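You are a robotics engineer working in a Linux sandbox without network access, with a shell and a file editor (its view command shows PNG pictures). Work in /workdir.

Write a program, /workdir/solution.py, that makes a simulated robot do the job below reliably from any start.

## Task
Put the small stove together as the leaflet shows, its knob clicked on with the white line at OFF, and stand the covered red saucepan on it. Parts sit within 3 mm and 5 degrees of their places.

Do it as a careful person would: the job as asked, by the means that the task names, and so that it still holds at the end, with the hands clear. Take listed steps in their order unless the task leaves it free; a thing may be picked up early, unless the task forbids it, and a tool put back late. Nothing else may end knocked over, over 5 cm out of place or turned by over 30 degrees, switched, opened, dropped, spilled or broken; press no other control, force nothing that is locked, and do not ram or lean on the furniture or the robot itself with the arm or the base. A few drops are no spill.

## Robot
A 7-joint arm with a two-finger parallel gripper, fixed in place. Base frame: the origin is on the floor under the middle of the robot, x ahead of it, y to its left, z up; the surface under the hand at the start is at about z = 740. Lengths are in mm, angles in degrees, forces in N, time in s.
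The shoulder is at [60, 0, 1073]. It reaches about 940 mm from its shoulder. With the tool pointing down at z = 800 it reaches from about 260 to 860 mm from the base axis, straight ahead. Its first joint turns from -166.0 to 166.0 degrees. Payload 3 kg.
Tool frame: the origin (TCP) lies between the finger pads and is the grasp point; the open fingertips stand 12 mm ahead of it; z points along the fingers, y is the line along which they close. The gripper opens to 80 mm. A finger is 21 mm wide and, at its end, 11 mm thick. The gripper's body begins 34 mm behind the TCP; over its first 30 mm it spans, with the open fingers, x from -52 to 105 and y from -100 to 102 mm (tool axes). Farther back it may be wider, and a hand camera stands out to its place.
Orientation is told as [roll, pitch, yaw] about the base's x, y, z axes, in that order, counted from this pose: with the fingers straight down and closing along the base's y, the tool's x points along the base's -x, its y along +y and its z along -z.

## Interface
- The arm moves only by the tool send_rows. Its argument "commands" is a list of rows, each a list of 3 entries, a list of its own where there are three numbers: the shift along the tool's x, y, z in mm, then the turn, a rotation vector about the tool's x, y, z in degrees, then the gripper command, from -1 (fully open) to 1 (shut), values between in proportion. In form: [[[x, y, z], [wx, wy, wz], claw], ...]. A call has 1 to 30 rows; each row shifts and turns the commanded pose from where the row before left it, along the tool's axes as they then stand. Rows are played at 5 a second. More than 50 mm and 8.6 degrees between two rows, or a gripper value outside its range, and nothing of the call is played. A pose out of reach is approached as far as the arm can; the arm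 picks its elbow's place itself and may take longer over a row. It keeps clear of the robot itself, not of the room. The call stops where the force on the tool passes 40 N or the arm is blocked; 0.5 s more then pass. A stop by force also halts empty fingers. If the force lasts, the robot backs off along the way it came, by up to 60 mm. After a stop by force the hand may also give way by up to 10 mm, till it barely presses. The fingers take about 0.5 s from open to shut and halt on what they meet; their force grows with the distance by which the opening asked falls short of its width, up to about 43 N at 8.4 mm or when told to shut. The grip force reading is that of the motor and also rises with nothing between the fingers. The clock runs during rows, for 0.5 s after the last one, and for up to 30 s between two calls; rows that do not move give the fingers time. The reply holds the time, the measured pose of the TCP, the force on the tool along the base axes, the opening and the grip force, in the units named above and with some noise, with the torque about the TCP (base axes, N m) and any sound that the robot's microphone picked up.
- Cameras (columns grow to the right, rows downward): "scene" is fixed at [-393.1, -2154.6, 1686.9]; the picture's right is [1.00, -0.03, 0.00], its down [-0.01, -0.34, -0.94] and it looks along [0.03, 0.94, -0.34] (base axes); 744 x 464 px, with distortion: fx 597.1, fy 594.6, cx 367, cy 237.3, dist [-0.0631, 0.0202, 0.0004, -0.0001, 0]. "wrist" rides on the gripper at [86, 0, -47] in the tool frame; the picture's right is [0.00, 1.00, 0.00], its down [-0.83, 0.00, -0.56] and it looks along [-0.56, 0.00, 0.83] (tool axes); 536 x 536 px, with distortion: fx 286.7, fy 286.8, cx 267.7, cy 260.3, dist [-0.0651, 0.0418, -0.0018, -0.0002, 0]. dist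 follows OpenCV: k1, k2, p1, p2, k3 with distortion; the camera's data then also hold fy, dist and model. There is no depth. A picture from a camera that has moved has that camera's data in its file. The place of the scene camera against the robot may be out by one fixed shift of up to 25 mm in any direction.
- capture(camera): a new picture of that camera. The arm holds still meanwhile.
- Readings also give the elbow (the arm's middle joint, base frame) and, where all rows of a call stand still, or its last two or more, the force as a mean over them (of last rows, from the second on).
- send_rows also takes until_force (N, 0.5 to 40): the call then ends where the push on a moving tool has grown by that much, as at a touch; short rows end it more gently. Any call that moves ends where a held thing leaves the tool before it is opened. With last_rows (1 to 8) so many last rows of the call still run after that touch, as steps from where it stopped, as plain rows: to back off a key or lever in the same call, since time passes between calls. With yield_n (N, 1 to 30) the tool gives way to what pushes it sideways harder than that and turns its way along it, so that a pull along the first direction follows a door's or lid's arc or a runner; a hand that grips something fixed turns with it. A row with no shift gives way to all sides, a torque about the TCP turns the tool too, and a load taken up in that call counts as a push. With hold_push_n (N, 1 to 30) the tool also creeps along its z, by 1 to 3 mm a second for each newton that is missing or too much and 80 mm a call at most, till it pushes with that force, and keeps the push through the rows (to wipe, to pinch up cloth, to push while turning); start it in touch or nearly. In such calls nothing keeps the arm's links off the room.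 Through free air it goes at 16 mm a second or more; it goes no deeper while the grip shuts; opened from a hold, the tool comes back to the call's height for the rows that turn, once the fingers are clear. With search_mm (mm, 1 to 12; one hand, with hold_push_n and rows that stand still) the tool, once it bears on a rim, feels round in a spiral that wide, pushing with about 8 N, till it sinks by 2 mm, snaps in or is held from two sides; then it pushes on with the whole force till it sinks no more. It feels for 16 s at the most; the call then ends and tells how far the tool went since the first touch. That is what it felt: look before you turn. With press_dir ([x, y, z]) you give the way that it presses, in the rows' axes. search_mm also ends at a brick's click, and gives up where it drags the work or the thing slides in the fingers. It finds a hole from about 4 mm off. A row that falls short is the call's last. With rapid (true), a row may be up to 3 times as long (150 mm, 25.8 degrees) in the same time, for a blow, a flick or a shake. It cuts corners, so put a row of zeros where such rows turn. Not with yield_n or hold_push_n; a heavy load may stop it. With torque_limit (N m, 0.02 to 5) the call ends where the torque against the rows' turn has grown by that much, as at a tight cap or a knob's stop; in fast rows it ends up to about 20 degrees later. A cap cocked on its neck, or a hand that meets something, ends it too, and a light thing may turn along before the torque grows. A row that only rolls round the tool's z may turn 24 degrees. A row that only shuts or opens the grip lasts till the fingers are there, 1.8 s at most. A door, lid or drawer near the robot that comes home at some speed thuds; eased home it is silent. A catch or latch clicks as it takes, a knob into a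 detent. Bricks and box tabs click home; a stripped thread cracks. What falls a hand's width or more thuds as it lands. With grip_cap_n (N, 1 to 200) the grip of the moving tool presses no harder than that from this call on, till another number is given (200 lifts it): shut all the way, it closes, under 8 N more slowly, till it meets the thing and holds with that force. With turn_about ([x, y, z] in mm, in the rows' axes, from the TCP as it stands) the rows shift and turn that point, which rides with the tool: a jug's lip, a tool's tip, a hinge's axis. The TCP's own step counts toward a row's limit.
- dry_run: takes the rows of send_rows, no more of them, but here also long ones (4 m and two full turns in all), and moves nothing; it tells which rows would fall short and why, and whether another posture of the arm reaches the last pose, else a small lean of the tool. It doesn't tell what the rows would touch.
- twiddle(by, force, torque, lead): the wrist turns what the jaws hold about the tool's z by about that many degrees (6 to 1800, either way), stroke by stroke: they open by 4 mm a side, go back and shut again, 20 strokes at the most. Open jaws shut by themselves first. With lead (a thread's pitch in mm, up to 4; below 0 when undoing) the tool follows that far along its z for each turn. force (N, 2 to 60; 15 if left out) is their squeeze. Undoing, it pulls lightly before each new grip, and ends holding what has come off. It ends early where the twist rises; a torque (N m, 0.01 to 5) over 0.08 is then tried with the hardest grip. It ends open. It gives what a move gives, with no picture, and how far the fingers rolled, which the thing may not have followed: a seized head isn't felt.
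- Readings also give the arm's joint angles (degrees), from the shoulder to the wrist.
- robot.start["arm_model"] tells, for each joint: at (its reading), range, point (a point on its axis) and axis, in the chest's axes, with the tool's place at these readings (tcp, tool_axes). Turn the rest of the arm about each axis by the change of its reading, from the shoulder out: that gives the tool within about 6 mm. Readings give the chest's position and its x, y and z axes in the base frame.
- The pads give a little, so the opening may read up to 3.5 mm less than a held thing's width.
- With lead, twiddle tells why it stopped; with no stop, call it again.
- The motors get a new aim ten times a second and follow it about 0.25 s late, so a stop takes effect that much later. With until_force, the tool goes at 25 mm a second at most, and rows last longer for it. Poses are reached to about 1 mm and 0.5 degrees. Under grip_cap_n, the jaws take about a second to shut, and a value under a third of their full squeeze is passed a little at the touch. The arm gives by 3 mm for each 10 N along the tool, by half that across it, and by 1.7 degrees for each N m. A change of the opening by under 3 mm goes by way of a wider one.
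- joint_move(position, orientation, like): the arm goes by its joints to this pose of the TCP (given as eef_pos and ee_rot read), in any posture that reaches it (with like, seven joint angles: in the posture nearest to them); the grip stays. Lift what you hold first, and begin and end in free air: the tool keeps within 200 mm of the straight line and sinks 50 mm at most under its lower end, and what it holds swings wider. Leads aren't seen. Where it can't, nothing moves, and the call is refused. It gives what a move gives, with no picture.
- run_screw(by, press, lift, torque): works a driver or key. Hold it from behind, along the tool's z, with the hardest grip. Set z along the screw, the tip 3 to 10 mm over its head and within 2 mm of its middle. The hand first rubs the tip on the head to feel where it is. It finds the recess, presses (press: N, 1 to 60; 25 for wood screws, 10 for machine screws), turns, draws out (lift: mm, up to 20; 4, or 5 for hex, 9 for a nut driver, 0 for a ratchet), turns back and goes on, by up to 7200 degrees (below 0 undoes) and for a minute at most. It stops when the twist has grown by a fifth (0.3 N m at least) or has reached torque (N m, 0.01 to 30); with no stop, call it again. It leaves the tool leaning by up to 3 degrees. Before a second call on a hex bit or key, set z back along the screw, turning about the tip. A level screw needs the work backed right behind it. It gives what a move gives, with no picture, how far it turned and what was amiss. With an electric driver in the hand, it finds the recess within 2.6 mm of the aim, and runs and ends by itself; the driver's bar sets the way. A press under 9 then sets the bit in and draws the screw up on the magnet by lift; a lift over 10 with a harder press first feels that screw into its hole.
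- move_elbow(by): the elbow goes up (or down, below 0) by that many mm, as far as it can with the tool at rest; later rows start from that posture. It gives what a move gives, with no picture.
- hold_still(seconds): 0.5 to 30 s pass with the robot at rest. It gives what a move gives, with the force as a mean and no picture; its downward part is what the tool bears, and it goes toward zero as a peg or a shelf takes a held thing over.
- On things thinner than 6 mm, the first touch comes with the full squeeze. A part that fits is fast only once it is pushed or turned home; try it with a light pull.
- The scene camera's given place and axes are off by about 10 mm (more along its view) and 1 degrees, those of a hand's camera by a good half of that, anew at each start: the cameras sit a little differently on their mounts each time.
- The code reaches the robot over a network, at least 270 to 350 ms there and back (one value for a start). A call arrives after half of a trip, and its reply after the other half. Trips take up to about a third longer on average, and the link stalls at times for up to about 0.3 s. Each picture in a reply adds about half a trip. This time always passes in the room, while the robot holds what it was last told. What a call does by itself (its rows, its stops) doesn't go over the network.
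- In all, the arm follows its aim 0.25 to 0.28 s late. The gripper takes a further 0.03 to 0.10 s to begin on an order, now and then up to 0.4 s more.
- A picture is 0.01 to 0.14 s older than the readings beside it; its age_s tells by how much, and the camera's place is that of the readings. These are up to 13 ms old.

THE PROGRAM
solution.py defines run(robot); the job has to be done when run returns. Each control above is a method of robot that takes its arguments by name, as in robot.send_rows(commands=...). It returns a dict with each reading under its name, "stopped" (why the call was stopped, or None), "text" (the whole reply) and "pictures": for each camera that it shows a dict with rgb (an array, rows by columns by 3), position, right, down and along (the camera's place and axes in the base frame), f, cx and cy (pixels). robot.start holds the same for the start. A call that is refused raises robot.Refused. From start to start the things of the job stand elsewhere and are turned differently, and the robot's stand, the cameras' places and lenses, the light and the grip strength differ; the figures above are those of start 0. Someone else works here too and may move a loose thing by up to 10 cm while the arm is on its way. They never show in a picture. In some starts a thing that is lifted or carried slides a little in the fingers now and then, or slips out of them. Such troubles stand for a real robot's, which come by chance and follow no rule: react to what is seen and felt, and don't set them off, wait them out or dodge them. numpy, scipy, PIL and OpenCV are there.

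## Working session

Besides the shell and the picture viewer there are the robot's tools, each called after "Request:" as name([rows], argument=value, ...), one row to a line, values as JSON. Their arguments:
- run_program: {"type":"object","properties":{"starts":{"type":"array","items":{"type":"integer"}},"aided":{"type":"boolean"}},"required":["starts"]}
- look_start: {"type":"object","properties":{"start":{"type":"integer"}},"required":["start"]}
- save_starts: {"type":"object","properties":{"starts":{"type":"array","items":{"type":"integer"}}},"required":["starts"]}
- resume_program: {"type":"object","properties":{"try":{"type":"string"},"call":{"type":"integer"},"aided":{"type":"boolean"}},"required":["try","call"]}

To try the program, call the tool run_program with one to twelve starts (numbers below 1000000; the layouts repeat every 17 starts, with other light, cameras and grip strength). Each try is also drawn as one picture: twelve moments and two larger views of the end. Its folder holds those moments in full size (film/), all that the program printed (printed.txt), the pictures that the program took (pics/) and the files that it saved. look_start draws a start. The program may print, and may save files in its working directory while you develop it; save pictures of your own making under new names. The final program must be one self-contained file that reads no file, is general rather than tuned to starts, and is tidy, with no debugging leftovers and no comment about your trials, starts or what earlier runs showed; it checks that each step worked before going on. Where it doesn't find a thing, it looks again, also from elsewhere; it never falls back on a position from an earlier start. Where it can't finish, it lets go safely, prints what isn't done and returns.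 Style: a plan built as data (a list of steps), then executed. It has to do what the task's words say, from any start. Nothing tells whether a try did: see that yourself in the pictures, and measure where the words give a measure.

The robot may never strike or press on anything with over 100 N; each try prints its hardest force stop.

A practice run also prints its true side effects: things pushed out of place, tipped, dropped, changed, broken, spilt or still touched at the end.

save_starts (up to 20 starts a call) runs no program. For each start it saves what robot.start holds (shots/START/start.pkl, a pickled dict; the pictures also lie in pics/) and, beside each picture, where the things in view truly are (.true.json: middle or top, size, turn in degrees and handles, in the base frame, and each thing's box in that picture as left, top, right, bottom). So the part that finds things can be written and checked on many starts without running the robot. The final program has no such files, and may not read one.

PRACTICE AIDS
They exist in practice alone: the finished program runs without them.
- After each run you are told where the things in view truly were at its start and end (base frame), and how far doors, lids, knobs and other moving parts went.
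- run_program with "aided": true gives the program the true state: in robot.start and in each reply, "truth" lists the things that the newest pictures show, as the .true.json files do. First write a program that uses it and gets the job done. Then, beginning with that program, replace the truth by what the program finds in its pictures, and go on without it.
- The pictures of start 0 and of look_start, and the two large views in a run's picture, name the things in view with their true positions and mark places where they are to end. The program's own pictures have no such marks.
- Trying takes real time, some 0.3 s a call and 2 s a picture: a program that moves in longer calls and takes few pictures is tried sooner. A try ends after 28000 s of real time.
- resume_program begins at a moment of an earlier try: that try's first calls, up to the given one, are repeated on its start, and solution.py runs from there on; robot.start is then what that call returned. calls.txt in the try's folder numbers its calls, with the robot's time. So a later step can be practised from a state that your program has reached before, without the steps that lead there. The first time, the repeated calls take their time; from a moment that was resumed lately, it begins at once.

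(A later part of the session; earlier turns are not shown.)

```bash
cd /workdir && cat src/c_vision.py
```

```text
# ---------------------------------------------------------------- pictures

def finger_boxes(opening):
    """Both fingers in the tool frame: the pad, the bend and the root of each."""
    half = opening / 2
    sections = ((10.5, (0, 11), (-9, 12)), (10.5, (2, 18), (-22, -9)), (10.5, (8, 26), (-38, -22)))
    return [Box((-width, width), sorted(side * (half + y) for y in across), z)
            for side in (1, -1) for width, across, z in sections]


class Mount:
    """How far the hand camera sits off its stated place, and how firmly that is known in each direction."""

    def __init__(self):
        self.error = np.eye(4)
        self.firmness = np.zeros((6, 6))


class Picture:
    STATED_MOUNT = shift(85.75, 0, -47.3) @ turn(y=-34.2) @ turn(z=90)

    def __init__(self, data, opening, mount):
        self.mount, self.opening = mount, opening
        self.rgb = np.ascontiguousarray(data["rgb"], np.uint8)
        self.stated = shift(*data["position"])
        left, _, right = np.linalg.svd(np.array([data["right"], data["down"], data["along"]], float).T)
        self.stated[:3, :3] = left @ right
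        self.focal = np.array([data["f"], data.get("fy", data["f"])], float)
        self.centre = np.array([data["cx"], data["cy"]], float)
        self.distortion = np.array(data.get("dist", np.zeros(5)), float)
        self.tool = self.stated @ inverse(self.STATED_MOUNT)
        self.free = self.mask_hand()
        self.carried = []
        self.balanced = (self.rgb / self.white()).astype(np.float32)
        self.tones = cv2.GaussianBlur(np.sqrt(0.85 * self.balanced + 0.02), (0, 0), 0.6)

    @property
    def pose(self):
        return self.stated @ self.mount.error

    @property
    def eye(self):
        return self.pose[:3, 3]

    def white(self):
        """The colour that pale grey things have in this picture."""
        colours = self.rgb[::4, ::4].reshape(-1, 3).astype(float)
        most, least = colours.max(1), colours.min(1)
        pale = colours[(least > 0.7 * most) & (most > 60) & (most < 245)]
        return np.median(pale, axis=0) if len(pale) > 100 else np.full(3, 150.0)

    def mask_hand(self):
        mask = np.ones(self.rgb.shape[:2], np.uint8)
        for box in finger_boxes(self.opening):
            cv2.fillConvexPoly(mask, cv2.convexHull(self.project(apply(self.tool, box.corners())).astype(np.int32)), 0)
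        mask[-45:] = 0
        uncertain = np.array_equal(self.mount.error, np.eye(4))
        size = 51 if uncertain else 7
        return cv2.erode(mask, np.ones((size, size), np.uint8)) > 0

    def project(self, points):
        pose = self.pose
        local = (points - pose[:3, 3]) @ pose[:3, :3]
        depth = np.maximum(local[..., 2], 1e-3)
        x, y = (local[..., 0] / depth).clip(-2, 2), (local[..., 1] / depth).clip(-2, 2)
        k1, k2, p1, p2, k3 = self.distortion
        r2 = x * x + y * y
        gain = 1 + r2 * (k1 + r2 * (k2 + r2 * k3))
        return np.stack([x * gain + 2 * p1 * x * y + p2 * (r2 + 2 * x * x),
                         y * gain + 2 * p2 * x * y + p1 * (r2 + 2 * y * y)], -1) * self.focal + self.centre

    def rays(self, pixels):
        """Unit directions in the camera's frame."""
        flat = ((pixels - self.centre) / self.focal).reshape(-1, 1, 2)
        flat = cv2.undistortPoints(flat, np.eye(3), self.distortion).reshape(-1, 2)
        return unit(np.c_[flat, np.ones(len(flat))])

    def shows(self, pixels):
        rows, columns = self.free.shape
        u, v = pixels[..., 0], pixels[..., 1]
        inside = (u > 2) & (u < columns - 3) & (v > 2) & (v < rows - 3)
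        return inside & self.free[v.clip(0, rows - 1).astype(int), u.clip(0, columns - 1).astype(int)]

    def sees(self, places, screens=()):
        """Which places are in view.  screens are the (shape, pose) of things that may stand in the way."""
        seen = self.shows(self.project(places))
        for screen, frame in [*screens, *self.carried]:
            if seen.any():
                seen[seen] = ~screen.hides(apply(inverse(frame), places[seen]), apply(inverse(frame), self.eye))
        return seen

    def sample(self, pixels, image=None):
        """Colours at a two-dimensional array of pixels."""
        pixels = pixels.astype(np.float32)
        return cv2.remap(self.tones if image is None else image, pixels[..., 0], pixels[..., 1],
                         cv2.INTER_LINEAR, borderMode=cv2.BORDER_REPLICATE)


def ramp(values, low, high):
    return np.clip((values - low) / (high - low), 0, 1)


def tint(name, colours):
    """How well white-balanced colours answer to the name, from 0 to 1."""
    hue, saturation, value = np.moveaxis(cv2.cvtColor(colours, cv2.COLOR_RGB2HSV), -1, 0)
    if name == "black":
        return ramp(value, 0.7, 0.4) * ramp(saturation * value, 0.14, 0.07)
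    if name == "pale":
        return ramp(value, 0.35, 0.55) * ramp(saturation, 0.42, 0.28)
    if name == "brass":
        return ramp(abs(hue - 41), 13, 8) * ramp(saturation, 0.3, 0.5)
    return ramp(abs(wrap(hue - 2)), 15, 9) * ramp(saturation, 0.3, 0.5)


def calibrate(pictures, mount):
    """Finds the camera's mounting error from features that several pictures share.

    Returns the places of those features.
    """
    sift = cv2.SIFT_create(contrastThreshold=0.012)
    features = []
    for picture in pictures:
        grey = cv2.cvtColor(picture.rgb, cv2.COLOR_RGB2GRAY)
        keys, descriptors = sift.detectAndCompute(grey, picture.free.astype(np.uint8))
        if len(keys) > 10:
            features.append((picture, picture.rays(np.array([key.pt for key in keys]) - 0.25), descriptors))
    matches = []
    for (a, rays_a, keys_a), (b, rays_b, keys_b) in combinations(features, 2):
        for best, second in cv2.BFMatcher().knnMatch(keys_a, keys_b, k=2):
            if best.distance < 0.8 * second.distance:
                matches.append((a.stated, rays_a[best.queryIdx], b.stated, rays_b[best.trainIdx]))
    if len(matches) < 100:
        raise Trouble("too little shows in the pictures to calibrate the camera")
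    pose_a, ray_a, pose_b, ray_b = (np.array(column) for column in zip(*matches))

    def crossing(x):
        error = shift(*x[:3]) @ turn(*x[3:])
        a, b = pose_a @ error, pose_b @ error
        way_a, way_b = np.einsum("nij,nj->ni", a[:, :3, :3], ray_a), np.einsum("nij,nj->ni", b[:, :3, :3], ray_b)
        normal, base = np.cross(way_a, way_b), b[:, :3, 3] - a[:, :3, 3]
        size = np.linalg.norm(normal, axis=1) + 1e-9
        depth_a, depth_b = ((np.cross(base, way) * normal).sum(1) / size ** 2 for way in (way_b, way_a))
        miss = (base * normal).sum(1) / size / (np.hypot(depth_a, depth_b) + 1e-9) * pictures[0].focal[0]
        places = a[:, :3, 3] + way_a * depth_a[:, None]
        sound = (np.minimum(depth_a, depth_b) > 80) & (size > 0.1) & (abs(places[:, 2] - TABLE - 130) < 145)
        return miss, places, sound

    x = np.zeros(6)
    for limit in (14.0, 5.0, 2.0, 1.0):
        miss, places, sound = crossing(x)
        sound &= abs(miss) < limit
        solution = least_squares(lambda x: np.r_[crossing(x)[0][sound], 0.02 * x], x, loss="cauchy", f_scale=limit / 4)
        x = solution.x
    if sound.sum() < 80:
        raise Trouble("the pictures do not agree on the camera's place")
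    mount.error, mount.firmness = shift(*x[:3]) @ turn(*x[3:]), np.linalg.qr(solution.jac, mode="r")
    for picture in pictures:
        picture.free = picture.mask_hand()
    return crossing(x)[1][sound]


def recalibrate(sightings, mount, rough):
    """Refines the mounting error from (picture, place) sightings of one landmark, whose height is known.

    Returns the landmark's place.
    """
    pixels = [picture.project(place) for picture, place in sightings]
    error = mount.error

    def misses(x):
        mount.error = error @ shift(*x[:3]) @ turn(*x[3:6])
        seen = [picture.project(rough + x[6:]) - pixel for (picture, _), pixel in zip(sightings, pixels)]
        return np.r_[np.ravel(seen), 0.25 * mount.firmness @ x[:6], 0.8 * x[8]]

    x = least_squares(misses, np.zeros(9), loss="soft_l1", f_scale=0.6).x
    log("recal", x, misses(x))
    misses(x)
    return rough + x[6:]


# ---------------------------------------------------------------- fitting shapes to pictures

PROFILE_STEP = 0.5
EDGE_CONTRAST = 0.03
RANDOM = np.random.default_rng(0)


def nudged(shape, pose, change):
    """The pose after a shift and a turn about the shape's middle, both in its own frame."""
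    middle = shift(z=shape.height / 2)
    return pose @ middle @ shift(*change[:3]) @ turn(*change[3:]) @ inverse(middle)


def edge_profiles(shape, pose, pictures, screens, reach):
    """Edge strength across each visible edge point, and how far a change of pose moves the point across."""
    ticks = np.arange(-reach - PROFILE_STEP, reach + PROFILE_STEP * 1.5, PROFILE_STEP)
    profiles, slopes = [np.zeros((0, len(ticks) - 2))], [np.zeros((0, 6))]
    for picture in pictures:
        eye = apply(inverse(pose), picture.eye)
        points, ways = shape.outline(eye, 3.0 * np.linalg.norm(eye) / picture.focal[0])
        places = apply(pose, points)
        pixels = picture.project(places)
        seen = picture.sees(places, screens)
        if seen.sum() < 6:
            continue
        points, ways, pixels = points[seen], ways[seen], pixels[seen]
        along = unit(picture.project(apply(pose, points + 0.05 * ways)) - pixels)
        across = along[:, ::-1] * [1, -1]
        line = pixels[:, None] + ticks[:, None] * across[:, None]
        before, after = (picture.sample(line + side * along[:, None]) for side in (-0.8, 0.8))
        rise = np.linalg.norm((before + after)[:, 2:] - (before + after)[:, :-2], axis=-1) / 2
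        skew = np.linalg.norm(after - before, axis=-1)[:, 1:-1] / 1.6
        profiles.append(np.maximum(rise - skew, 0))
        moved = [picture.project(apply(nudged(shape, pose, 0.05 * change), points)) for change in np.eye(6)]
        slopes.append(np.stack([((after - pixels) * across).sum(1) / 0.05 for after in moved], 1))
    return np.vstack(profiles), np.vstack(slopes)


def ridges(profiles, blur):
    """Marks the places of the edges in the profiles, nearly regardless of their contrast."""
    peak = profiles >= cv2.dilate(profiles, np.ones((1, 3), np.uint8))
    marks = peak * profiles ** 2 / (profiles ** 2 + EDGE_CONTRAST ** 2)
    widest = int(2.5 * blur / PROFILE_STEP)
    padded = np.pad(marks, ((0, 0), (widest, widest)))
    return np.max([padded[:, widest + k:widest + k + marks.shape[1]] * np.exp(-0.5 * (k * PROFILE_STEP / blur) ** 2)
                   for k in range(-widest, widest + 1)], axis=0)


@dataclass
class Fit:
    pose: np.ndarray
    score: float = 0.0
    points: int = 0
    colour: float = 0.0


def fit(shape, guess, pictures, spread, screens=()):
    """Fits the shape's edges to the pictures.

    spread is how far the guess may be out along and about its x, y and z.
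    The score is the share of the edges that the pictures bear out.
    """
    spread = np.array(spread, float) * [1, 1, 1, 1, 1, bool(shape.period)]
    change = np.zeros(6)
    for scale, blur in ((1.0, 1.6), (0.4, 1.0)):
        reach = 30 * scale
        profiles, slopes = edge_profiles(shape, nudged(shape, guess, change), pictures, screens, reach)
        if len(profiles) < 15:
            return Fit(guess)
        some = slice(None, None, len(profiles) // 500 + 1)
        marks, slopes = ridges(profiles[some], blur), slopes[some]
        best = np.zeros((1, 6))
        for count, size in ((3000, 0.6), (1000, 0.25), (600, 0.1)):
            trials = best[RANDOM.integers(len(best), size=count)] + RANDOM.normal(size=(count, 6)) * spread * scale * size
            trials = np.vstack([best, trials])
            index = np.rint((trials @ slopes.T + reach) / PROFILE_STEP).astype(int).clip(0, marks.shape[1] - 1)
            merit = marks[np.arange(len(marks)), index].mean(1)
            merit -= 0.01 * (((change + trials) / (spread + 1e-9)) ** 2).sum(1)
            best = trials[np.argsort(-merit)[:12]]
        change += best[0]
    for blur in (1.2, 0.8, 0.8):
        reach = 4.0
        profiles, slopes = edge_profiles(shape, nudged(shape, guess, change), pictures, screens, reach)
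        if len(profiles) < 15:
            return Fit(guess)
        rows = np.arange(len(profiles))
        ticks = np.arange(profiles.shape[1]) * PROFILE_STEP - reach
        merit = ridges(profiles, 0.1) * np.exp(-0.5 * (ticks / blur) ** 2)
        index = merit[:, 1:-1].argmax(1) + 1
        left, top, right = (profiles[rows, index + k] for k in (-1, 0, 1))
        offset = ticks[index] + PROFILE_STEP * ((right - left) / (2 * (2 * top - left - right) + 1e-9)).clip(-0.5, 0.5)
        weight = merit[rows, index]
        stiffness = 4.0 / (spread + 1e-4) ** 2
        change += np.linalg.solve((slopes.T * weight) @ slopes + np.diag(stiffness),
                                  (slopes.T * weight) @ offset - stiffness * change)
    return Fit(nudged(shape, guess, change), float(weight.mean()), len(weight))
```

```bash
cd /workdir && cat src/d_search.py src/e_arm.py
```

```text
# ---------------------------------------------------------------- searching

class Plan:
    """The pictures redrawn as one view from above of a level area."""

    def __init__(self, pictures, frame, half_size, cell, screens=()):
        self.frame, self.cell = frame, cell
        y, x = np.meshgrid(*(np.arange(-half, half + cell / 2, cell) for half in half_size[::-1]))
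        self.places = apply(frame, np.stack([x, y, np.zeros_like(x)], -1))
        self.views = []
        for picture in pictures:
            sight = picture.eye - self.places
            distance = np.linalg.norm(sight, axis=-1)
            weight = picture.sees(self.places, screens) * ((sight[..., 2] / distance) ** 2 * 300 / distance) ** 2
            if weight.any():
                self.views.append((picture, picture.project(self.places), weight.astype(np.float32)))
        self.weight = sum(weight for _, _, weight in self.views) + np.full(x.shape, 1e-3, np.float32)

    def mean(self, measure):
        total = sum(weight * measure(picture, pixels) for picture, pixels, weight in self.views)
        return total / self.weight

    def tint(self, name):
        return self.mean(lambda picture, pixels: tint(name, picture.sample(pixels, picture.balanced)))

    def roundness(self, radii):
        """How much of circles of these radii shows round each place."""
        def directions(picture, pixels):
            tones = picture.sample(pixels)
            gx, gy = (cv2.Sobel(tones, -1, dx, 1 - dx, scale=0.25) for dx in (0, 1))
            return ((gx + 1j * gy) ** 2).sum(-1) / ((gx ** 2 + gy ** 2).sum(-1) + 0.07 ** 2)

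        edges = self.mean(directions)
        offsets = self.offsets(max(radii) + 4)
        kernel = sum(np.exp(-0.5 * ((abs(offsets) - radius) / 1.2) ** 2) / radius ** 0.5 for radius in radii)
        kernel = kernel / kernel.sum() * np.exp(2j * np.angle(offsets))
        return self.correlate(edges.real, kernel.real) + self.correlate(edges.imag, kernel.imag)

    def offsets(self, half_size):
        ticks = np.arange(-int(half_size / self.cell), int(half_size / self.cell) + 1) * self.cell
        return ticks[:, None] + 1j * ticks

    @staticmethod
    def correlate(values, kernel):
        return cv2.filter2D(np.float32(values), -1, np.float32(kernel), borderType=cv2.BORDER_CONSTANT)

    def peaks(self, values, count, least):
        """The places of the highest local maxima."""
        tops = (values >= cv2.dilate(values, np.ones((9, 9), np.uint8))) & (values > max(least, 0.3 * values.max()))
        return self.places[tops][np.argsort(-values[tops])[:count]]


def find_board(pictures):
    """The rough frame of the stove, from the white board that it stands on; None if that does not show."""
    plan = Plan(pictures, shift(300, 0, BOARD), (900, 1200), 6.0)
    pale = (2 * plan.tint("pale") - 1) * (plan.weight > 0.01)
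    best = (0.45, None)
    for yaw in np.arange(-90, 90, 1.5):
        local = plan.offsets(500) * np.exp(-1j * np.radians(yaw))
        beyond = np.maximum(abs(local.real) - 185, abs(local.imag) - 420)
        inner, outer = (beyond < 0) & (beyond > -60), (beyond > 0) & (beyond < 40)
        match = plan.correlate(pale, (inner / inner.sum() - outer / outer.sum()) / 2)
        if match.max() > best[0]:
            best = (match.max(), shift(*plan.places.reshape(-1, 3)[match.argmax()]) @ turn(z=yaw))
    frame = best[1]
    if frame is None:
        return None
    return frame @ turn(z=0 if frame[:3, 0] @ frame[:3, 3] > 0 else 180) @ shift(x=30)


def best_views(pictures, pose, shape, screens, count=4):
    """The pictures that show a shape at this pose best."""
    spots = apply(pose, around(12) * shape.radius + UP * shape.height)
    worth = [picture.sees(spots, screens).mean() ** 2 / apart(picture.pose, pose) for picture in pictures]
    return [pictures[i] for i in np.argsort(worth)[::-1][:count] if worth[i] > 0]


def find_stove(pictures, rough):
    """The stove's frame, from its burner tube and its spindle; None if they do not show."""
    found = []
    for shape, place, radii, height in ((TUBE, shift(z=DECK), (9.4, 13.8), 21), (SPINDLE, SPINDLE_PLACE, (11.8,), 2)):
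        plan = Plan(pictures, rough @ place @ shift(z=height), (130, 130), 1.0)
        guesses = [shift(*spot - UP * height) for spot in plan.peaks(plan.roundness(radii), 3, 0.05)]
        found.append([fit(shape, guess, best_views(pictures, guess, shape, (), 6), (2, 2, 1, 0, 0, 0)) for guess in guesses])
    span = np.hypot(*SPINDLE_PLACE[:2, 3])
    pairs = [(tube, spindle) for tube, spindle in product(*found)
             if abs(apart(tube.pose, spindle.pose) - span) < 3 and min(tube.score, spindle.score) > 0.25]
    if not pairs:
        return None
    tube, spindle = max(pairs, key=lambda pair: pair[0].score + pair[1].score)
    return stove_frame(tube.pose, spindle.pose)


def stove_frame(tube, spindle):
    yaw = bearing(spindle[:3, 3] - tube[:3, 3]) - bearing(SPINDLE_PLACE[:3, 3])
    return shift(*tube[:2, 3], BOARD) @ turn(z=wrap(yaw))


def find_leaflet(spots, stove):
    """The leaflet's stand as (box, pose), from the places of the features on its face."""
    local = apply(inverse(stove), spots)
    local = local[(local[:, 0] > 150) & (local[:, 0] < 520) & (local[:, 2] > 35) & (abs(local[:, 1]) < 400)]
    slope = np.tan(np.radians(29))
    foot, yaw, sides = 180.0, 0.0, (-300, 300)
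    if len(local) > 20:
        feet = local[:, 0] - slope * local[:, 2]
        line = least_squares(lambda x: feet - x[0] - x[1] * local[:, 1], [np.median(feet), 0], loss="cauchy", f_scale=3)
        across = np.percentile(local[abs(line.fun) < 10, 1], [1, 99]) if (abs(line.fun) < 10).sum() > 15 else None
        if across is not None:
            foot, yaw, sides = line.x[0], -np.degrees(line.x[1]), (across[1] - 425, across[0] + 425)
    return Box((0, 150), sides, (-60, 300)), stove @ shift(x=foot) @ turn(z=yaw) @ turn(y=29)


def colour_match(part, pose, pictures, screens):
    """How well the part's worst group of coloured spots shows at this pose."""
    shares = []
    for name, spots in part.colours:
        values = [np.zeros(0)]
        for picture in pictures:
            places = apply(pose, spots)
            seen = picture.sees(places, screens)
            values.append(tint(name, picture.sample(picture.project(places)[None], picture.balanced))[0][seen])
        values = np.concatenate(values)
        if len(values) > 3:
            shares.append(values.mean())
    return float(min(shares, default=0.0))


def merit(result):
    return result.score * (0.2 + result.colour)


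def examine(part, guess, pictures, spread, screens=()):
    result = fit(part.shape, guess, pictures, spread, screens)
    result.colour = colour_match(part, result.pose, pictures, screens)
    return result


def convincing(result):
    return result.score > 0.3 and result.colour > 0.45


def identify(part, guess, pictures, screens):
    """Fits the part round a rough place, whichever way it is turned."""
    yaws = [0]
    if part.shape is KNOB:
        yaws = range(0, 360, 30)
    elif part.shape.period:
        yaws = [max(np.arange(0, part.shape.period, 2.0),
                    key=lambda yaw: colour_match(part, guess @ turn(z=yaw), pictures, screens))]
    spread = np.array([4, 4, 4, part.steepest * 0.7, part.steepest * 0.7, 15 if part.shape is KNOB else 4])
    result = max((examine(part, guess @ turn(z=yaw), pictures, spread, screens) for yaw in yaws), key=merit)
    again = [examine(part, result.pose, pictures, spread * scale, screens) for scale in (0.8, 0.4)]
    return max(result, *again, key=merit)


def search(part, pictures, area, half_size, screens):
    """Fits the part to the likeliest places on a level area; the best first."""
    radii, height = part.rims
    name, spots = part.colours[0]
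    plan = Plan(pictures, area @ shift(z=height), half_size, 1.5, [screen for screen in screens if isinstance(screen[0], Box)])
    if not plan.views:
        return []
    inner, outer = np.hypot(spots[:, 0], spots[:, 1]).min() - 1, np.hypot(spots[:, 0], spots[:, 1]).max() + 1
    ring = (abs(plan.offsets(outer)) >= inner) & (abs(plan.offsets(outer)) <= outer)
    likely = (plan.roundness(radii) + 0.02).clip(0) * plan.correlate(plan.tint(name), ring / ring.sum()) ** 2
    results = []
    for spot in plan.peaks(likely, 5, 0.015):
        guess = shift(*spot - UP * height)
        if any(shape in (KNOB, CAP) and apart(guess, pose) < 20 for shape, pose in screens):
            continue
        results.append(identify(part, guess, best_views(pictures, guess, part.shape, screens), screens))
        if results[-1].score > 0.62 and results[-1].colour > 0.75:
            break
    return sorted(results, key=merit, reverse=True)


# ---------------------------------------------------------------- the arm

SHOULDER = np.array([60.0, 0.0, 1073.0])
DOWN = turn(y=180)
FULLY_OPEN = 80.0
FINGERTIP = 12.0


def wrist_of(tool):
    return apply(tool, [0, 0, -207]) - SHOULDER


def attitude(tool):
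    """The tool's lean from straight down, as a rotation vector, and its yaw within the last joint's range."""
    level = tool @ DOWN
    swing = unit(np.cross(UP, level[:3, 2])) * lean(level)
    middle = bearing(wrist_of(tool)) + 45
    return swing, middle + wrap(heading(turn(*-swing) @ level) - middle)


def stretch(tool):
    wrist = wrist_of(tool)
    along = wrist @ tool[:3, 2]
    return np.hypot(np.linalg.norm(wrist - along * tool[:3, 2]) - 88, along)


def twist(tool):
    """How far the last joint is from the middle of its range."""
    return abs(attitude(tool)[1] - bearing(wrist_of(tool)) - 45)


def reachable(tool):
    return stretch(tool) < 708 and twist(tool) < 155 and np.hypot(*wrist_of(tool)[:2]) > 230


def course(start, end, stride):
    """The poses on the way from start to end, at most a stride apart, setting off and arriving gently."""
    (swing_a, yaw_a), (swing_b, yaw_b) = attitude(start), attitude(end)
    count = int(max(apart(start, end) / stride, np.linalg.norm([*(swing_b - swing_a), yaw_b - yaw_a]) / 7.5)) + 1
    steps = np.ones(count) if stride < 10 or count < 2 else np.r_[1 / 3, 2 / 3, np.ones(count - 1), 2 / 3, 1 / 3]
    return [shift(*start[:3, 3] + t * (end - start)[:3, 3]) @ turn(*swing_a + t * (swing_b - swing_a))
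            @ turn(z=yaw_a + t * (yaw_b - yaw_a)) @ DOWN for t in np.cumsum(steps) / steps.sum()]


def viewpoint(target, towards, tilt, distance):
    """The tool pose from which the camera looks at the target, along a heading and a tilt off straight down."""
    tool = shift(*target) @ turn(z=towards) @ turn(y=-tilt) @ shift(z=distance) @ turn(x=180) @ turn(z=-90)
    tool = tool @ inverse(Picture.STATED_MOUNT)
    for _ in range(80):
        if stretch(tool) > 700:
            tool = shift(*-5 * unit(wrist_of(tool))) @ tool
    return tool


class Arm:
    def __init__(self, robot):
        self.robot = robot
        self.mount = Mount()
        self.bias = np.eye(4)
        self.sounds = ""
        self.read(robot.start)
        self.aim = self.reading
        self.claw = float(np.clip(1 - self.opening / 40, -1, 1))

    @property
    def pose(self):
        """The tool's pose, reckoned as the pictures reckon it."""
        return self.reading @ self.bias

    def call(self, control, **arguments):
        try:
            return getattr(self.robot, control)(**arguments)
        except self.robot.Refused as refusal:
            raise Trouble(f"the robot refused: {refusal}") from refusal

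    def read(self, reply):
        self.reading = shift(*reply["eef_pos"])
        self.reading[:3, :3] = Rotation.from_euler("xyz", reply["ee_rot"], degrees=True).as_matrix() @ DOWN[:3, :3]
        self.opening = reply["grip_width"]
        self.force = np.array(reply["contact_force"], float)
        self.joints = reply["joint angles"]
        self.sounds += str(reply.get("heard", ""))
        return reply

    def heard_click(self):
        return "snap" in self.sounds or "click" in self.sounds

    def rows(self, poses):
        """The rows that lead from the present aim through these poses."""
        aims = [self.aim] + [pose @ inverse(self.bias) for pose in poses]
        changes = [inverse(a) @ b for a, b in zip(aims, aims[1:])]
        return [[change[:3, 3].tolist(), rotation_vector(change).tolist(), self.claw] for change in changes]

    def through(self, goals, stride):
        return [pose for a, b in zip([self.aim @ self.bias, *goals], goals) for pose in course(a, b, stride)]

    def play(self, poses, **options):
        """Goes through the poses, one a row.  Returns why the arm was stopped, or None.

        The arm comes to rest a little off its aim, so the aim is reckoned from both the rows and the readings.
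        """
        for first in range(0, len(poses), 30):
            some = poses[first:first + 30]
            stopped = self.read(self.call("send_rows", commands=self.rows(some), **options))["stopped"]
            aim = some[-1] @ inverse(self.bias)
            miss = inverse(aim) @ self.reading
            share = 1.0 if stopped or apart(aim, self.reading) > 5 else 0.35
            self.aim = aim @ shift(*share * miss[:3, 3]) @ turn(*share * rotation_vector(miss))
            if stopped:
                return stopped
        return None

    def follow(self, goals, stride, **options):
        return self.play(self.through(goals, stride), **options)

    def can_follow(self, *goals):
        legs = [course(a, b, 40.0) for a, b in zip([self.aim @ self.bias, *goals], goals)]
        every = sum(map(len, legs)) // (30 - len(legs)) + 1
        poses = [pose for leg in legs for pose in leg[::-every][::-1]]
        reply = self.call("dry_run", commands=self.rows(poses))
        if reply.get("would fall short"):
            log("  dry", len(poses), reply["text"])
        return not reply.get("would fall short")

    def move(self, *goals, stride=40.0, **options):
        stopped = self.follow(goals, stride, **options)
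        if stopped:
            raise Trouble(f"the arm was stopped: {stopped}")
        if apart(self.pose, goals[-1]) > 12 or angle_between(self.pose, goals[-1]) > 4:
            raise OutOfReach("the arm fell short of a pose")

    def settle(self, goal, **options):
        """Moves to the goal and takes out what is left of the arm's error."""
        for _ in range(2):
            if apart(self.pose, goal) > 1.1 or angle_between(self.pose, goal) > 1.0:
                self.move(goal, stride=8.0, **options)
                log("    settle", inverse(goal) @ self.pose)

    def contorted(self):
        """Whether the shoulder joints have wound up against each other, which costs reach and precision."""
        return abs(self.joints[2]) > 65

    def unwind(self):
        """Takes the posture with the elbow on top.  The tool comes back to its pose, but needs room meanwhile."""
        azimuth = bearing(wrist_of(self.reading))
        angles = Rotation.from_matrix((self.reading @ DOWN)[:3, :3]).as_euler("xyz", degrees=True)
        self.read(self.call("joint_move", position=self.reading[:3, 3].tolist(), orientation=angles.tolist(),
                            like=[float(azimuth), -5, 0, 115, 0, 70, float(azimuth - attitude(self.reading)[1])]))
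        self.aim = self.reading
        log("  unwound", self.joints)

    def grip(self, opening, **options):
        self.claw = float(np.clip(1 - opening / 40, -1, 1))
        self.play([self.aim @ self.bias], **options)

    def picture(self):
        data = self.call("capture", camera="wrist")["pictures"]["wrist"]
        picture = Picture(data, self.opening, self.mount)
        self.bias = inverse(self.reading) @ picture.tool
        return picture
```

```bash
cd /workdir && cat src/f_planning.py src/z_run.py
```

```text
# ---------------------------------------------------------------- grasps and free space

HAND = np.vstack([box.surface(9.0) for box in (
    Box((-22, 22), (-102, 102), (-60, -35)), Box((-32, 32), (-102, 102), (-105, -60)),
    Box((-52, -22), (-17, 17), (-85, -38)), Box((22, 75), (-10, 10), (-85, -52)),
    Box((70, 105), (-15, 15), (-66, -31)))] + [Box((-50, 50), (-50, 50), (-280, -105)).surface(20.0)])


@cache
def finger_points(opening):
    return np.vstack([box.surface(4.0) for box in finger_boxes(opening)])


def clearance(points, obstacles):
    """The least distance of the points from the table and the obstacles, counted up to 40 mm."""
    least = np.minimum(40.0, points[:, 2].min() - TABLE)
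    for shape, pose in obstacles:
        local = pose[:3, :3].T @ (points - pose[:3, 3]).T
        if isinstance(shape, Shape):
            local = local[:, abs(local).max(0) < max(shape.span, shape.top) + least]
        if local.size:
            least = np.minimum(least, shape.distance(local.T).min())
    return least


def ranked(choices, *costs):
    """Yields (total cost, choice), the cheapest first.  A cost is worked out only once it matters."""
    heap = [(0.0, 0, number) for number in range(len(choices))]
    while heap:
        total, stage, number = heappop(heap)
        if stage == len(costs):
            yield total, choices[number]
        elif (total := total + costs[stage](choices[number])) < np.inf:
            heappush(heap, (total, stage + 1, number))


def strain(tool):
    """What it costs to be near the arm's limits; infinite beyond them."""
    if not reachable(tool):
        return np.inf
    return max(0.0, stretch(tool) - 680) / 20 + (twist(tool) / 150) ** 4 + 0.1 * twist(tool) / 150


def crowding(tool, opening, obstacles):
    """What the nearness of obstacles costs; infinite where the hand does not fit."""
    fingers = clearance(apply(tool, finger_points(round(opening))), obstacles)
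    hand = clearance(apply(tool, HAND), obstacles) if fingers > 0.8 else 0.0
    return np.inf if hand < 3 else max(0.0, 6 - fingers) ** 2 / 8 + max(0.0, 60 / hand - 3)


@dataclass(eq=False)
class Grasp:
    """The tool's pose in a part's frame, the way out of it, the width that it holds and the opening with which it comes.

    A grasp that is not firm may turn the part in the fingers.  It only serves to fetch the part out of a tight spot.
    """
    pose: np.ndarray
    way_out: np.ndarray
    width: float
    opening: float
    cost: float
    firm: bool = True

    def fits(self, opening):
        """Whether the shut fingers stand as far apart as they do on the part."""
        return max(0.6, self.width - 6 if self.firm else 5) < opening < self.width + 3.5

    def tool(self, place, back=0.0):
        """The tool's pose at the part, or drawn back from it: along the way out at first, then straight up."""
        first = min(back, 25.0)
        return shift(z=back - first) @ place @ shift(*self.way_out * first) @ self.pose


def grasps(spot, yaws, width, opening, tilts=(0, 10, -10, 20, -20, 30, 38, 46), cost=0.0, base=np.eye(4)):
    """Grasps whose pads reach down to a spot, turned about the upright through it and tilted about their closing line."""
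    return [Grasp(base @ shift(*spot) @ turn(z=yaw) @ shift(z=FINGERTIP / np.cos(np.radians(tilt))) @ turn(y=tilt) @ DOWN,
                  base[:3, 2], width, opening, cost + (tilt / 20) ** 2 * (2 if tilt < 0 else 1))
            for yaw in yaws for tilt in tilts]


ALL_ROUND = range(0, 360, 10)
GRASPS = {
    "drip tray": [grasp for yaw in ALL_ROUND
                  for grasp in grasps((0, 0, 0), (90, 270), 2.6, 11, (0,),
                                      base=turn(z=yaw) @ shift(71.6, 0, 8) @ turn(y=24))],
    "burner base": grasps((0, 0, 15), ALL_ROUND, 58, 78) + grasps((0, 0, 21), ALL_ROUND, 58, 72, cost=1.5),
    "flame ring": grasps((0, 0, 7.5), ALL_ROUND, 58, 78) + grasps((0, 0, 8.5), range(0, 360, 5), 58, 70, cost=1.5),
    "burner cap": grasps((0, 0, 7.5), ALL_ROUND, 32.4, 50),
    "pan support": [grasp for yaw in (0, 90, 180, 270) for facing, cost in ((180, 0.0), (0, 2.0))
                    for grasp in grasps((46, 0, 51), (facing,), 4.4, 22, cost=cost, base=turn(z=yaw))],
    "knob": (grasps((0, 0, 16), (0, 180), 11, 28) + grasps((0, 0, 16), (90, 270), 28.8, 44, cost=1.0)
             + grasps((0, 0, 4), ALL_ROUND, 31.6, 48, cost=3.0)),
    "saucepan": grasps((97, 0, 54), (180,), 18, 40) + grasps((97, 0, 54), (0,), 18, 40, cost=1.0),
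    "lid": grasps((0, 0, 23), ALL_ROUND, 25.2, 46),
}

# The width of each small part, and the lowest and highest that the pads may reach down to on it.
PINCHES = {"burner base": (58, 15, 24), "flame ring": (58, 7, 11), "burner cap": (32.4, 6, 10), "knob": (31, 16, 21)}


def way_room(grasp, place, obstacles):
    """The least free space round the hand on its way out of a grasp."""
    return min(clearance(apply(grasp.tool(place, back), HAND), obstacles) for back in (0, 15, 50))


def pinch(name, place, obstacles, reach):
    """The grasp of a small part, however far off centre and askew, that leaves the hand most room."""
    width, lowest, highest = PINCHES[name]
    bounds = np.array([(-200, 200), (-30, 52), (-10, 10), (-7, 7), (-7, 7), (lowest, highest)])

    def grasp_of(yaw, tilt, roll, along, across, height):
        base = turn(z=yaw) @ shift(along, across, height) @ turn(x=roll)
        grasp, = grasps((0, 0, 0), (0,), width, min(FULLY_OPEN, width + 11 + 2 * abs(across)), (tilt,), base=base)
        return replace(grasp, way_out=place[2, :3], firm=False)

    def tightness(x):
        grasp = grasp_of(*x)
        tool = grasp.tool(place)
        room = min(14.0, 3 * (reach - stretch(tool)), 155 - twist(tool))
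        if room > -20:
            fingers = clearance(apply(tool, finger_points(round(grasp.opening))), obstacles)
            room = min(room, 3 * fingers, way_room(grasp, place, obstacles))
        return np.sum(np.square(np.array([*x[1:5], x[5] - lowest]) / [40, 7, 6, 6, 5])) - room

    return grasp_of(*differential_evolution(tightness, bounds, popsize=14, maxiter=35, polish=False, seed=RANDOM).x)


def run(robot):
    job = Job(robot)
    try:
        job.find_stove()
        job.sharpen()
        job.carry_out(PLAN)
    except Trouble as trouble:
        print(f"Stopped: {trouble}.")
    job.withdraw()
    left = [step.part for step in PLAN if job.stove is None or not job.sits(step, 3.0)]
    print(f"Not in place: {', '.join(left)}." if left else "The stove is put together and the covered saucepan stands on it.")
```

```bash
cd /workdir && sed -n 1,330p src/g_job.py
```

```text
# ---------------------------------------------------------------- the plan

@dataclass(eq=False)
class Step:
    """Puts a part onto something.

    height is that of the seated part above it, depth how far the part slides in on the way there, heading the
    way it is to point in the stove's frame, snaps whether it has to be pushed home, and inspect whether all that
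    is built is looked over afterwards.
    """
    part: str
    onto: str
    height: float
    depth: float
    heading: float = None
    snaps: bool = False
    inspect: bool = False


PLAN = [
    Step("drip tray", onto="burner tube", height=0.0, depth=22.0),
    Step("burner base", onto="burner tube", height=4.0, depth=18.0),
    Step("flame ring", onto="burner base", height=24.0, depth=6.0),
    Step("burner cap", onto="flame ring", height=14.0, depth=6.0),
    Step("pan support", onto="drip tray", height=0.0, depth=14.0, heading=45.0),
    Step("knob", onto="spindle", height=2.2, depth=12.0, heading=0.0, snaps=True, inspect=True),
    Step("saucepan", onto="pan support", height=64.0, depth=3.0, heading=70.0),
    Step("lid", onto="saucepan", height=62.5, depth=7.0, inspect=True),
]

# Views as (x, y, heading, tilt, distance) in the stove's frame.
SURVEY = [(20, -350, -60, 12, 400), (0, -300, 0, 34, 400), (20, 0, 0, 34, 430), (0, 300, 0, 34, 400),
          (0, 350, 70, 12, 400), (50, 100, 110, 30, 430), (100, 0, 180, 12, 430), (80, -200, 130, 25, 430)]
CLOSE_SURVEY = [(x, y, towards, tilt, 340) for x, towards, tilt, ys in (
    (-120, 150, 10, (-500, -250, 0, 250, 500)), (150, 10, 15, (500, 250, 0, -250, -500))) for y in ys]
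# Views of the burner tube with the tool straight down, as (heading, way ahead, height).
TUBE_VIEWS = [(160, 0, 75), (115, 70, 60), (70, -20, 40), (25, 60, 150), (-20, 0, 75), (-60, -20, 40), (-90, 70, 60)]
SEARCH_ORDER = ("saucepan", "lid", "pan support", "drip tray", "burner base", "flame ring", "knob", "burner cap")
ATTEMPTS = 12
HOVER = 130.0
REGRASP_COST = 12.0
PINCH_COST = 16.0
CLOSE_MATCH = 0.4


def log(*words):
    print(*words)


# ---------------------------------------------------------------- the job

class Job:
    """Knows where the things are, and has the arm look at them and handle them."""

    def __init__(self, robot):
        self.arm = Arm(robot)
        self.stove = None
        self.fixtures = []
        self.places = {}
        self.last_seen = {}
        self.held = None
        self.snapped = set()
        self.failed_grasps = []

    # ------------------------------------------------------------ moving about

    def obstacles(self, *without):
        return self.fixtures + [(SHAPES[name], pose) for name, pose in self.places.items() if name not in without]

    def room(self, tool):
        """The free space round the hand, and what it holds, at this pose."""
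        points = [HAND, finger_points(round(self.arm.opening))]
        if self.held:
            name, grasp = self.held
            points.append(apply(inverse(grasp.pose), SHAPES[name].surface(8.0)))
        return clearance(apply(tool, np.vstack(points)), self.obstacles())

    def travel(self, goal):
        """Goes to the goal on the lowest way that is clear."""
        start = self.arm.pose
        needed = min(25.0, self.room(start) - 2, self.room(goal) - 2)
        routes = [[goal]] if apart(start, goal) < 150 else []
        for lift in (0, 40, 80, 140, 220):
            height = max(start[2, 3], goal[2, 3]) + lift
            routes.append([shift(z=height - end[2, 3]) @ end for end in (start, goal) if height > end[2, 3] + 5] + [goal])
        for route in routes:
            if all(self.room(pose) >= needed for pose in self.arm.through(route, 20.0)):
                return self.arm.move(*route, stride=30.0 if self.held else 45.0)
        raise OutOfReach("there is no clear way for the hand")

    def go_to(self, goal):
        """Travels to the goal, and there sees to it that the arm is in a good posture."""
        with suppress(OutOfReach):
            self.travel(goal)
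        if self.arm.contorted():
            with suppress(OutOfReach):
                self.travel(shift(SHOULDER[0], 0, 1120) @ turn(z=bearing(wrist_of(goal))) @ shift(x=450) @ DOWN)
            if self.arm.pose[2, 3] > 1100:
                self.arm.unwind()
        if apart(self.arm.pose, goal) > 12 or angle_between(self.arm.pose, goal) > 4:
            self.travel(goal)

    def look(self, tool):
        self.go_to(tool)
        return self.arm.picture()

    def look_with(self, tools):
        """Pictures from those of the tool poses that the arm can get to."""
        pictures = []
        for tool in tools:
            with suppress(OutOfReach):
                if self.room(tool) > 20 and self.arm.can_follow(tool):
                    pictures.append(self.look(tool))
        return pictures

    def look_from(self, frame, views):
        return self.look_with([viewpoint(apply(frame, (x, y, 0)), heading(frame) + towards, tilt, distance)
                               for x, y, towards, tilt, distance in views])

    # ------------------------------------------------------------ finding things

    def find_stove(self):
        arm = self.arm
        arm.grip(FULLY_OPEN)
        arm.move(shift(z=max(0.0, 1150 - arm.pose[2, 3])) @ arm.pose)
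        pictures = []
        for azimuths in ((70, 20, -30), (-70, -5, 45, 105)):
            pictures += self.look_from(shift(SHOULDER[0], 0, TABLE),
                                       [(*560 * turn(z=azimuth)[:2, 0], azimuth, 15, 500) for azimuth in azimuths])
            rough = find_board(pictures)
            if rough is not None:
                pictures += self.look_from(rough, SURVEY)
                features = calibrate(pictures, arm.mount)
                self.stove = find_stove(pictures, rough)
            if self.stove is not None:
                break
        else:
            raise Trouble("the stove is not to be seen")
        self.set_stove(self.stove)
        self.fixtures.append(find_leaflet(features, self.stove))
        for name in SEARCH_ORDER:
            self.find_part(name, pictures, self.stove, (270, 600))

    def set_stove(self, stove):
        self.stove = stove
        self.fixtures[:3] = [(box, stove) for box in (STOVE_BODY, STOVE_INLET, WORK_BOARD)]
        self.places.update({"burner tube": stove @ shift(z=DECK), "spindle": stove @ SPINDLE_PLACE})

    def sharpen(self):
        """Looks at the burner tube from all sides, which tells its place and what is left of the camera's error."""
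        tube, top = self.places["burner tube"], UP * TUBE.height
        tools = [tube @ turn(z=yaw) @ shift(ahead, 0, TUBE.height + height) @ DOWN for yaw, ahead, height in TUBE_VIEWS]
        fits = [(picture, fit(TUBE, tube, [picture], (2, 2, 1, 0, 0, 0))) for picture in self.look_with(tools)]
        sightings = [(picture, apply(result.pose, top)) for picture, result in fits if result.score > CLOSE_MATCH]
        if len(sightings) < 3:
            raise Trouble("the burner tube is not where it was seen")
        tube = shift(*recalibrate(sightings, self.arm.mount, apply(tube, top)) - top)
        spindle = tube @ turn(z=heading(self.stove)) @ shift(z=-DECK) @ SPINDLE_PLACE
        pictures = self.look_from(spindle, [(0, 0, towards, 30, 130) for towards in (-60, 30)])
        result = fit(SPINDLE, spindle, pictures, (2, 2, 0.5, 0, 0, 0))
        log("sharpen", result, inverse(spindle) @ result.pose)
        self.set_stove(stove_frame(tube, result.pose if result.score > CLOSE_MATCH else spindle))
        log("stove", self.stove)

    def find_part(self, name, pictures, area, half_size, levels=(-3.0,)):
        results = [result for level in levels
                   for result in search(PARTS[name], pictures, area @ shift(z=level), half_size, self.obstacles())]
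        results = [result for result in results if convincing(result)]
        if results:
            self.places[name] = max(results, key=merit).pose
            log("found", name, max(results, key=merit), inverse(self.stove) @ self.places[name])

    def lose(self, name):
        if name in self.places:
            self.last_seen[name] = self.places.pop(name)

    def find_again(self, step):
        """Looks for a part round the place where it was seen last, and then everywhere."""
        name = step.part
        levels = (-3.0, DECK + 2, self.seats(step)[0][2, 3] - BOARD)
        self.arm.grip(FULLY_OPEN)
        if name in self.last_seen:
            area = shift(*self.last_seen[name][:2, 3], BOARD) @ turn(z=heading(self.stove))
            pictures = self.look_from(area, [(0, 0, -20, 25, 380), (0, 0, 70, 15, 380), (0, 0, 160, 20, 380)])
            self.find_part(name, pictures, area, (170, 170), levels)
        for views in (CLOSE_SURVEY, SURVEY):
            if name not in self.places:
                self.find_part(name, self.look_from(self.stove, views), self.stove, (350, 700), levels)
        if name not in self.places:
            raise Trouble(f"the {name} is not to be seen")

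    def measure(self, name, guess, pictures, spread, resting=True):
        """The pose of a part that is expected near the guess; None if the last picture belies that."""
        shape, least, screens = SHAPES[name], PARTS[name].least_score, self.obstacles(name)
        result = fit(shape, guess, pictures[-1:], spread, screens)
        if len(pictures) > 1 and (result.score > least or result.points < 30):
            joint = fit(shape, result.pose, pictures, spread, screens)
            result, pictures = (joint, pictures) if joint.score > 0.8 * result.score else (result, pictures[-1:])
        if resting and lean(result.pose) < 7:
            middle = shift(z=shape.top / 2)
            level = fit(shape, upright(result.pose @ middle) @ inverse(middle), pictures, (1.5, 1.5, 1, 0, 0, 4), screens)
            result = level if level.score > result.score - 0.05 else result
        log("  measure", name, len(pictures), result, inverse(guess) @ result.pose, round(lean(result.pose), 1))
        return result.pose if result.score > least else None

    # ------------------------------------------------------------ choosing grasps and places

    def true_seat(self, step):
        """Where the step's part sits on a stove that is put together without any play."""
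        below = next((self.true_seat(other) for other in PLAN if other.part == step.onto), self.places.get(step.onto))
        return shift(*below[:3, 3] + UP * step.height) @ turn(z=heading(self.stove) + (step.heading or 0.0))

    def seats(self, step):
        """The poses in which to put the step's part: on what is below it, drawn towards its true seat."""
        seat = self.true_seat(step)
        offset = (self.places.get(step.onto, seat)[:3, 3] - seat[:3, 3]) * [1, 1, 0]
        seat = shift(*offset - unit(offset) * min(0.8, np.linalg.norm(offset) / 2)) @ seat
        return [seat @ turn(z=yaw) for yaw in np.arange(0, 360, SHAPES[step.part].period or 15)]

    def sits(self, step, within):
        """Whether the part was in its place when it was last measured."""
        if step.part not in self.places or step.onto not in self.places:
            return False
        place, period = self.places[step.part], SHAPES[step.part].period
        error = inverse(self.true_seat(step)) @ place
        off = max(np.hypot(*error[:2, 3]), np.hypot(*(place - self.places[step.onto])[:2, 3]))
        twisted = abs(wrap(heading(error), period)) if period else 0.0
        return max(off, abs(error[2, 3])) < within and max(lean(error), twisted) < within * 5 / 3

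    def free_places(self, name):
        """Poses in which a part would stand clear of all else: on the board or, if it is small, on the stove's deck."""
        shape, others = SHAPES[name], self.obstacles(name)

        def space(spot):
            gaps = [apart(spot, pose) - SHAPES[other].span for other, pose in self.places.items()]
            return min(STOVE_BODY.distance(apply(inverse(self.stove), spot[:3, 3])), *gaps, 130) - 0.02 * stretch(spot @ DOWN)

        spots = [self.stove @ shift(x, y) for x in range(-170, 71, 30) for y in range(-360, 361, 30)
                 if max(abs(x + 30) - 185, abs(y) - 420) < -shape.radius - 15]
        spots = sorted(spots, key=space)[-6:] + [self.stove @ shift(-122, y, DECK) for y in (20, 85) if name in PINCHES]
        places = [spot @ turn(z=yaw) for spot in spots for yaw in range(0, 360, 30)]
        return [place for place in places if clearance(apply(shift(z=15) @ place, shape.surface(10.0)), others) > 10]

    def suitable(self, name, places, grasp):
        """Yields (cost, place) for the places where a part can be put down from this grasp, the best first."""
        others = self.obstacles(name)
        return ranked(places, lambda place: strain(grasp.tool(place)),
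                      lambda place: crowding(shift(z=2) @ grasp.tool(place), grasp.width + 6, others))

    def grasp_options(self, step):
        """Yields (cost, grasp) for the ways to take hold of the step's part, the best first."""
        name = step.part
        place, others, seats = self.places[name], self.obstacles(name), self.seats(step)

        def own_cost(grasp):
            tool = grasp.tool(place)
            failures = sum(apart(tool, failed) < 15 and angle_between(tool, failed) < 25 for failed in self.failed_grasps)
            return grasp.cost + strain(tool) + 4 * failures

        def room_cost(grasp):
            return crowding(grasp.tool(place), grasp.opening, others)

        def way_cost(grasp):
            return 0.0 if reachable(grasp.tool(place, HOVER)) and way_room(grasp, place, others) > 3 else np.inf

        def seat_cost(grasp):
            return min(REGRASP_COST, next(self.suitable(name, seats, grasp), [np.inf])[0])

        firm = ranked(GRASPS[name], own_cost, room_cost, way_cost, seat_cost)
        yield from islice(takewhile(lambda option: option[0] < PINCH_COST, firm), 20)
        for reach in (708, 708, 695) if name in PINCHES else ():
            grasp = pinch(name, place, others, reach)
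            if (cost := own_cost(grasp) + room_cost(grasp) + way_cost(grasp)) < np.inf:
                yield PINCH_COST + cost, grasp
        yield from islice(firm, 10)

    def choose_grasp(self, step):
        place = self.places[step.part]
        for cost, grasp in self.grasp_options(step):
            if self.arm.can_follow(grasp.tool(place, HOVER), grasp.tool(place)):
                log("grasp", step.part, round(cost, 2), place @ grasp.pose @ DOWN, grasp.width, grasp.firm)
                return grasp
        raise Trouble(f"the hand cannot get at the {step.part}")

    def gets_shut_in(self, step):
        """Whether the parts of the earlier steps, once built up, leave the hand too little room at this one."""
        later = copy(self)
        later.places = {**self.places, **{other.part: self.true_seat(other) for other in PLAN[:PLAN.index(step)]}}
        cost = next(later.grasp_options(step), [np.inf])[0]
        return cost > PINCH_COST and next(self.grasp_options(step), [np.inf])[0] < cost - 2

    def choose_place(self, places, most=np.inf):
        """The best of the places for the held part that the arm can get to; None if there is none."""
        name, grasp = self.held
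        for cost, place in islice(self.suitable(name, places, grasp), 10):
            if cost < most and self.arm.can_follow(grasp.tool(place, HOVER), grasp.tool(place)):
                return place
        return None

    # ------------------------------------------------------------ handling

    def has_room(self, name, grasp):
        place = self.places[name]
        return stretch(grasp.tool(place)) < 712 and way_room(grasp, place, self.obstacles(name)) > 2.5

    def hover(self, step):
        """Brings the hand over the step's part, choosing the grasp anew while closer looks speak against it.

        Returns the grasp and the pictures taken.
        """
        name, pictures = step.part, []
        self.arm.grip(FULLY_OPEN)
        for _ in range(4):
            grasp, expected = self.choose_grasp(step), self.places[name]
            pictures.append(self.look(grasp.tool(expected, HOVER)))
            if SHAPES[name] is KNOB:
                self.places[name] = identify(PARTS[name], expected, pictures[-1:], self.obstacles(name)).pose
            place = self.confirm(name, pictures, (3, 3, 1.5, 4, 4, 6))
            if apart(place, expected) < 5 and angle_between(place, expected) < 8 and self.has_room(name, grasp):
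                self.arm.move(grasp.tool(place, 55), stride=12.0)
                pictures.append(self.arm.picture())
                self.confirm(name, pictures, (2, 2, 1.5, 4, 4, 4))
                if self.has_room(name, grasp):
                    return grasp, pictures
        raise Trouble(f"the hand has no room at the {name}")

    def approach(self, step):
        """Brings the open fingers round the step's part, checking on the way that it is still there."""
```

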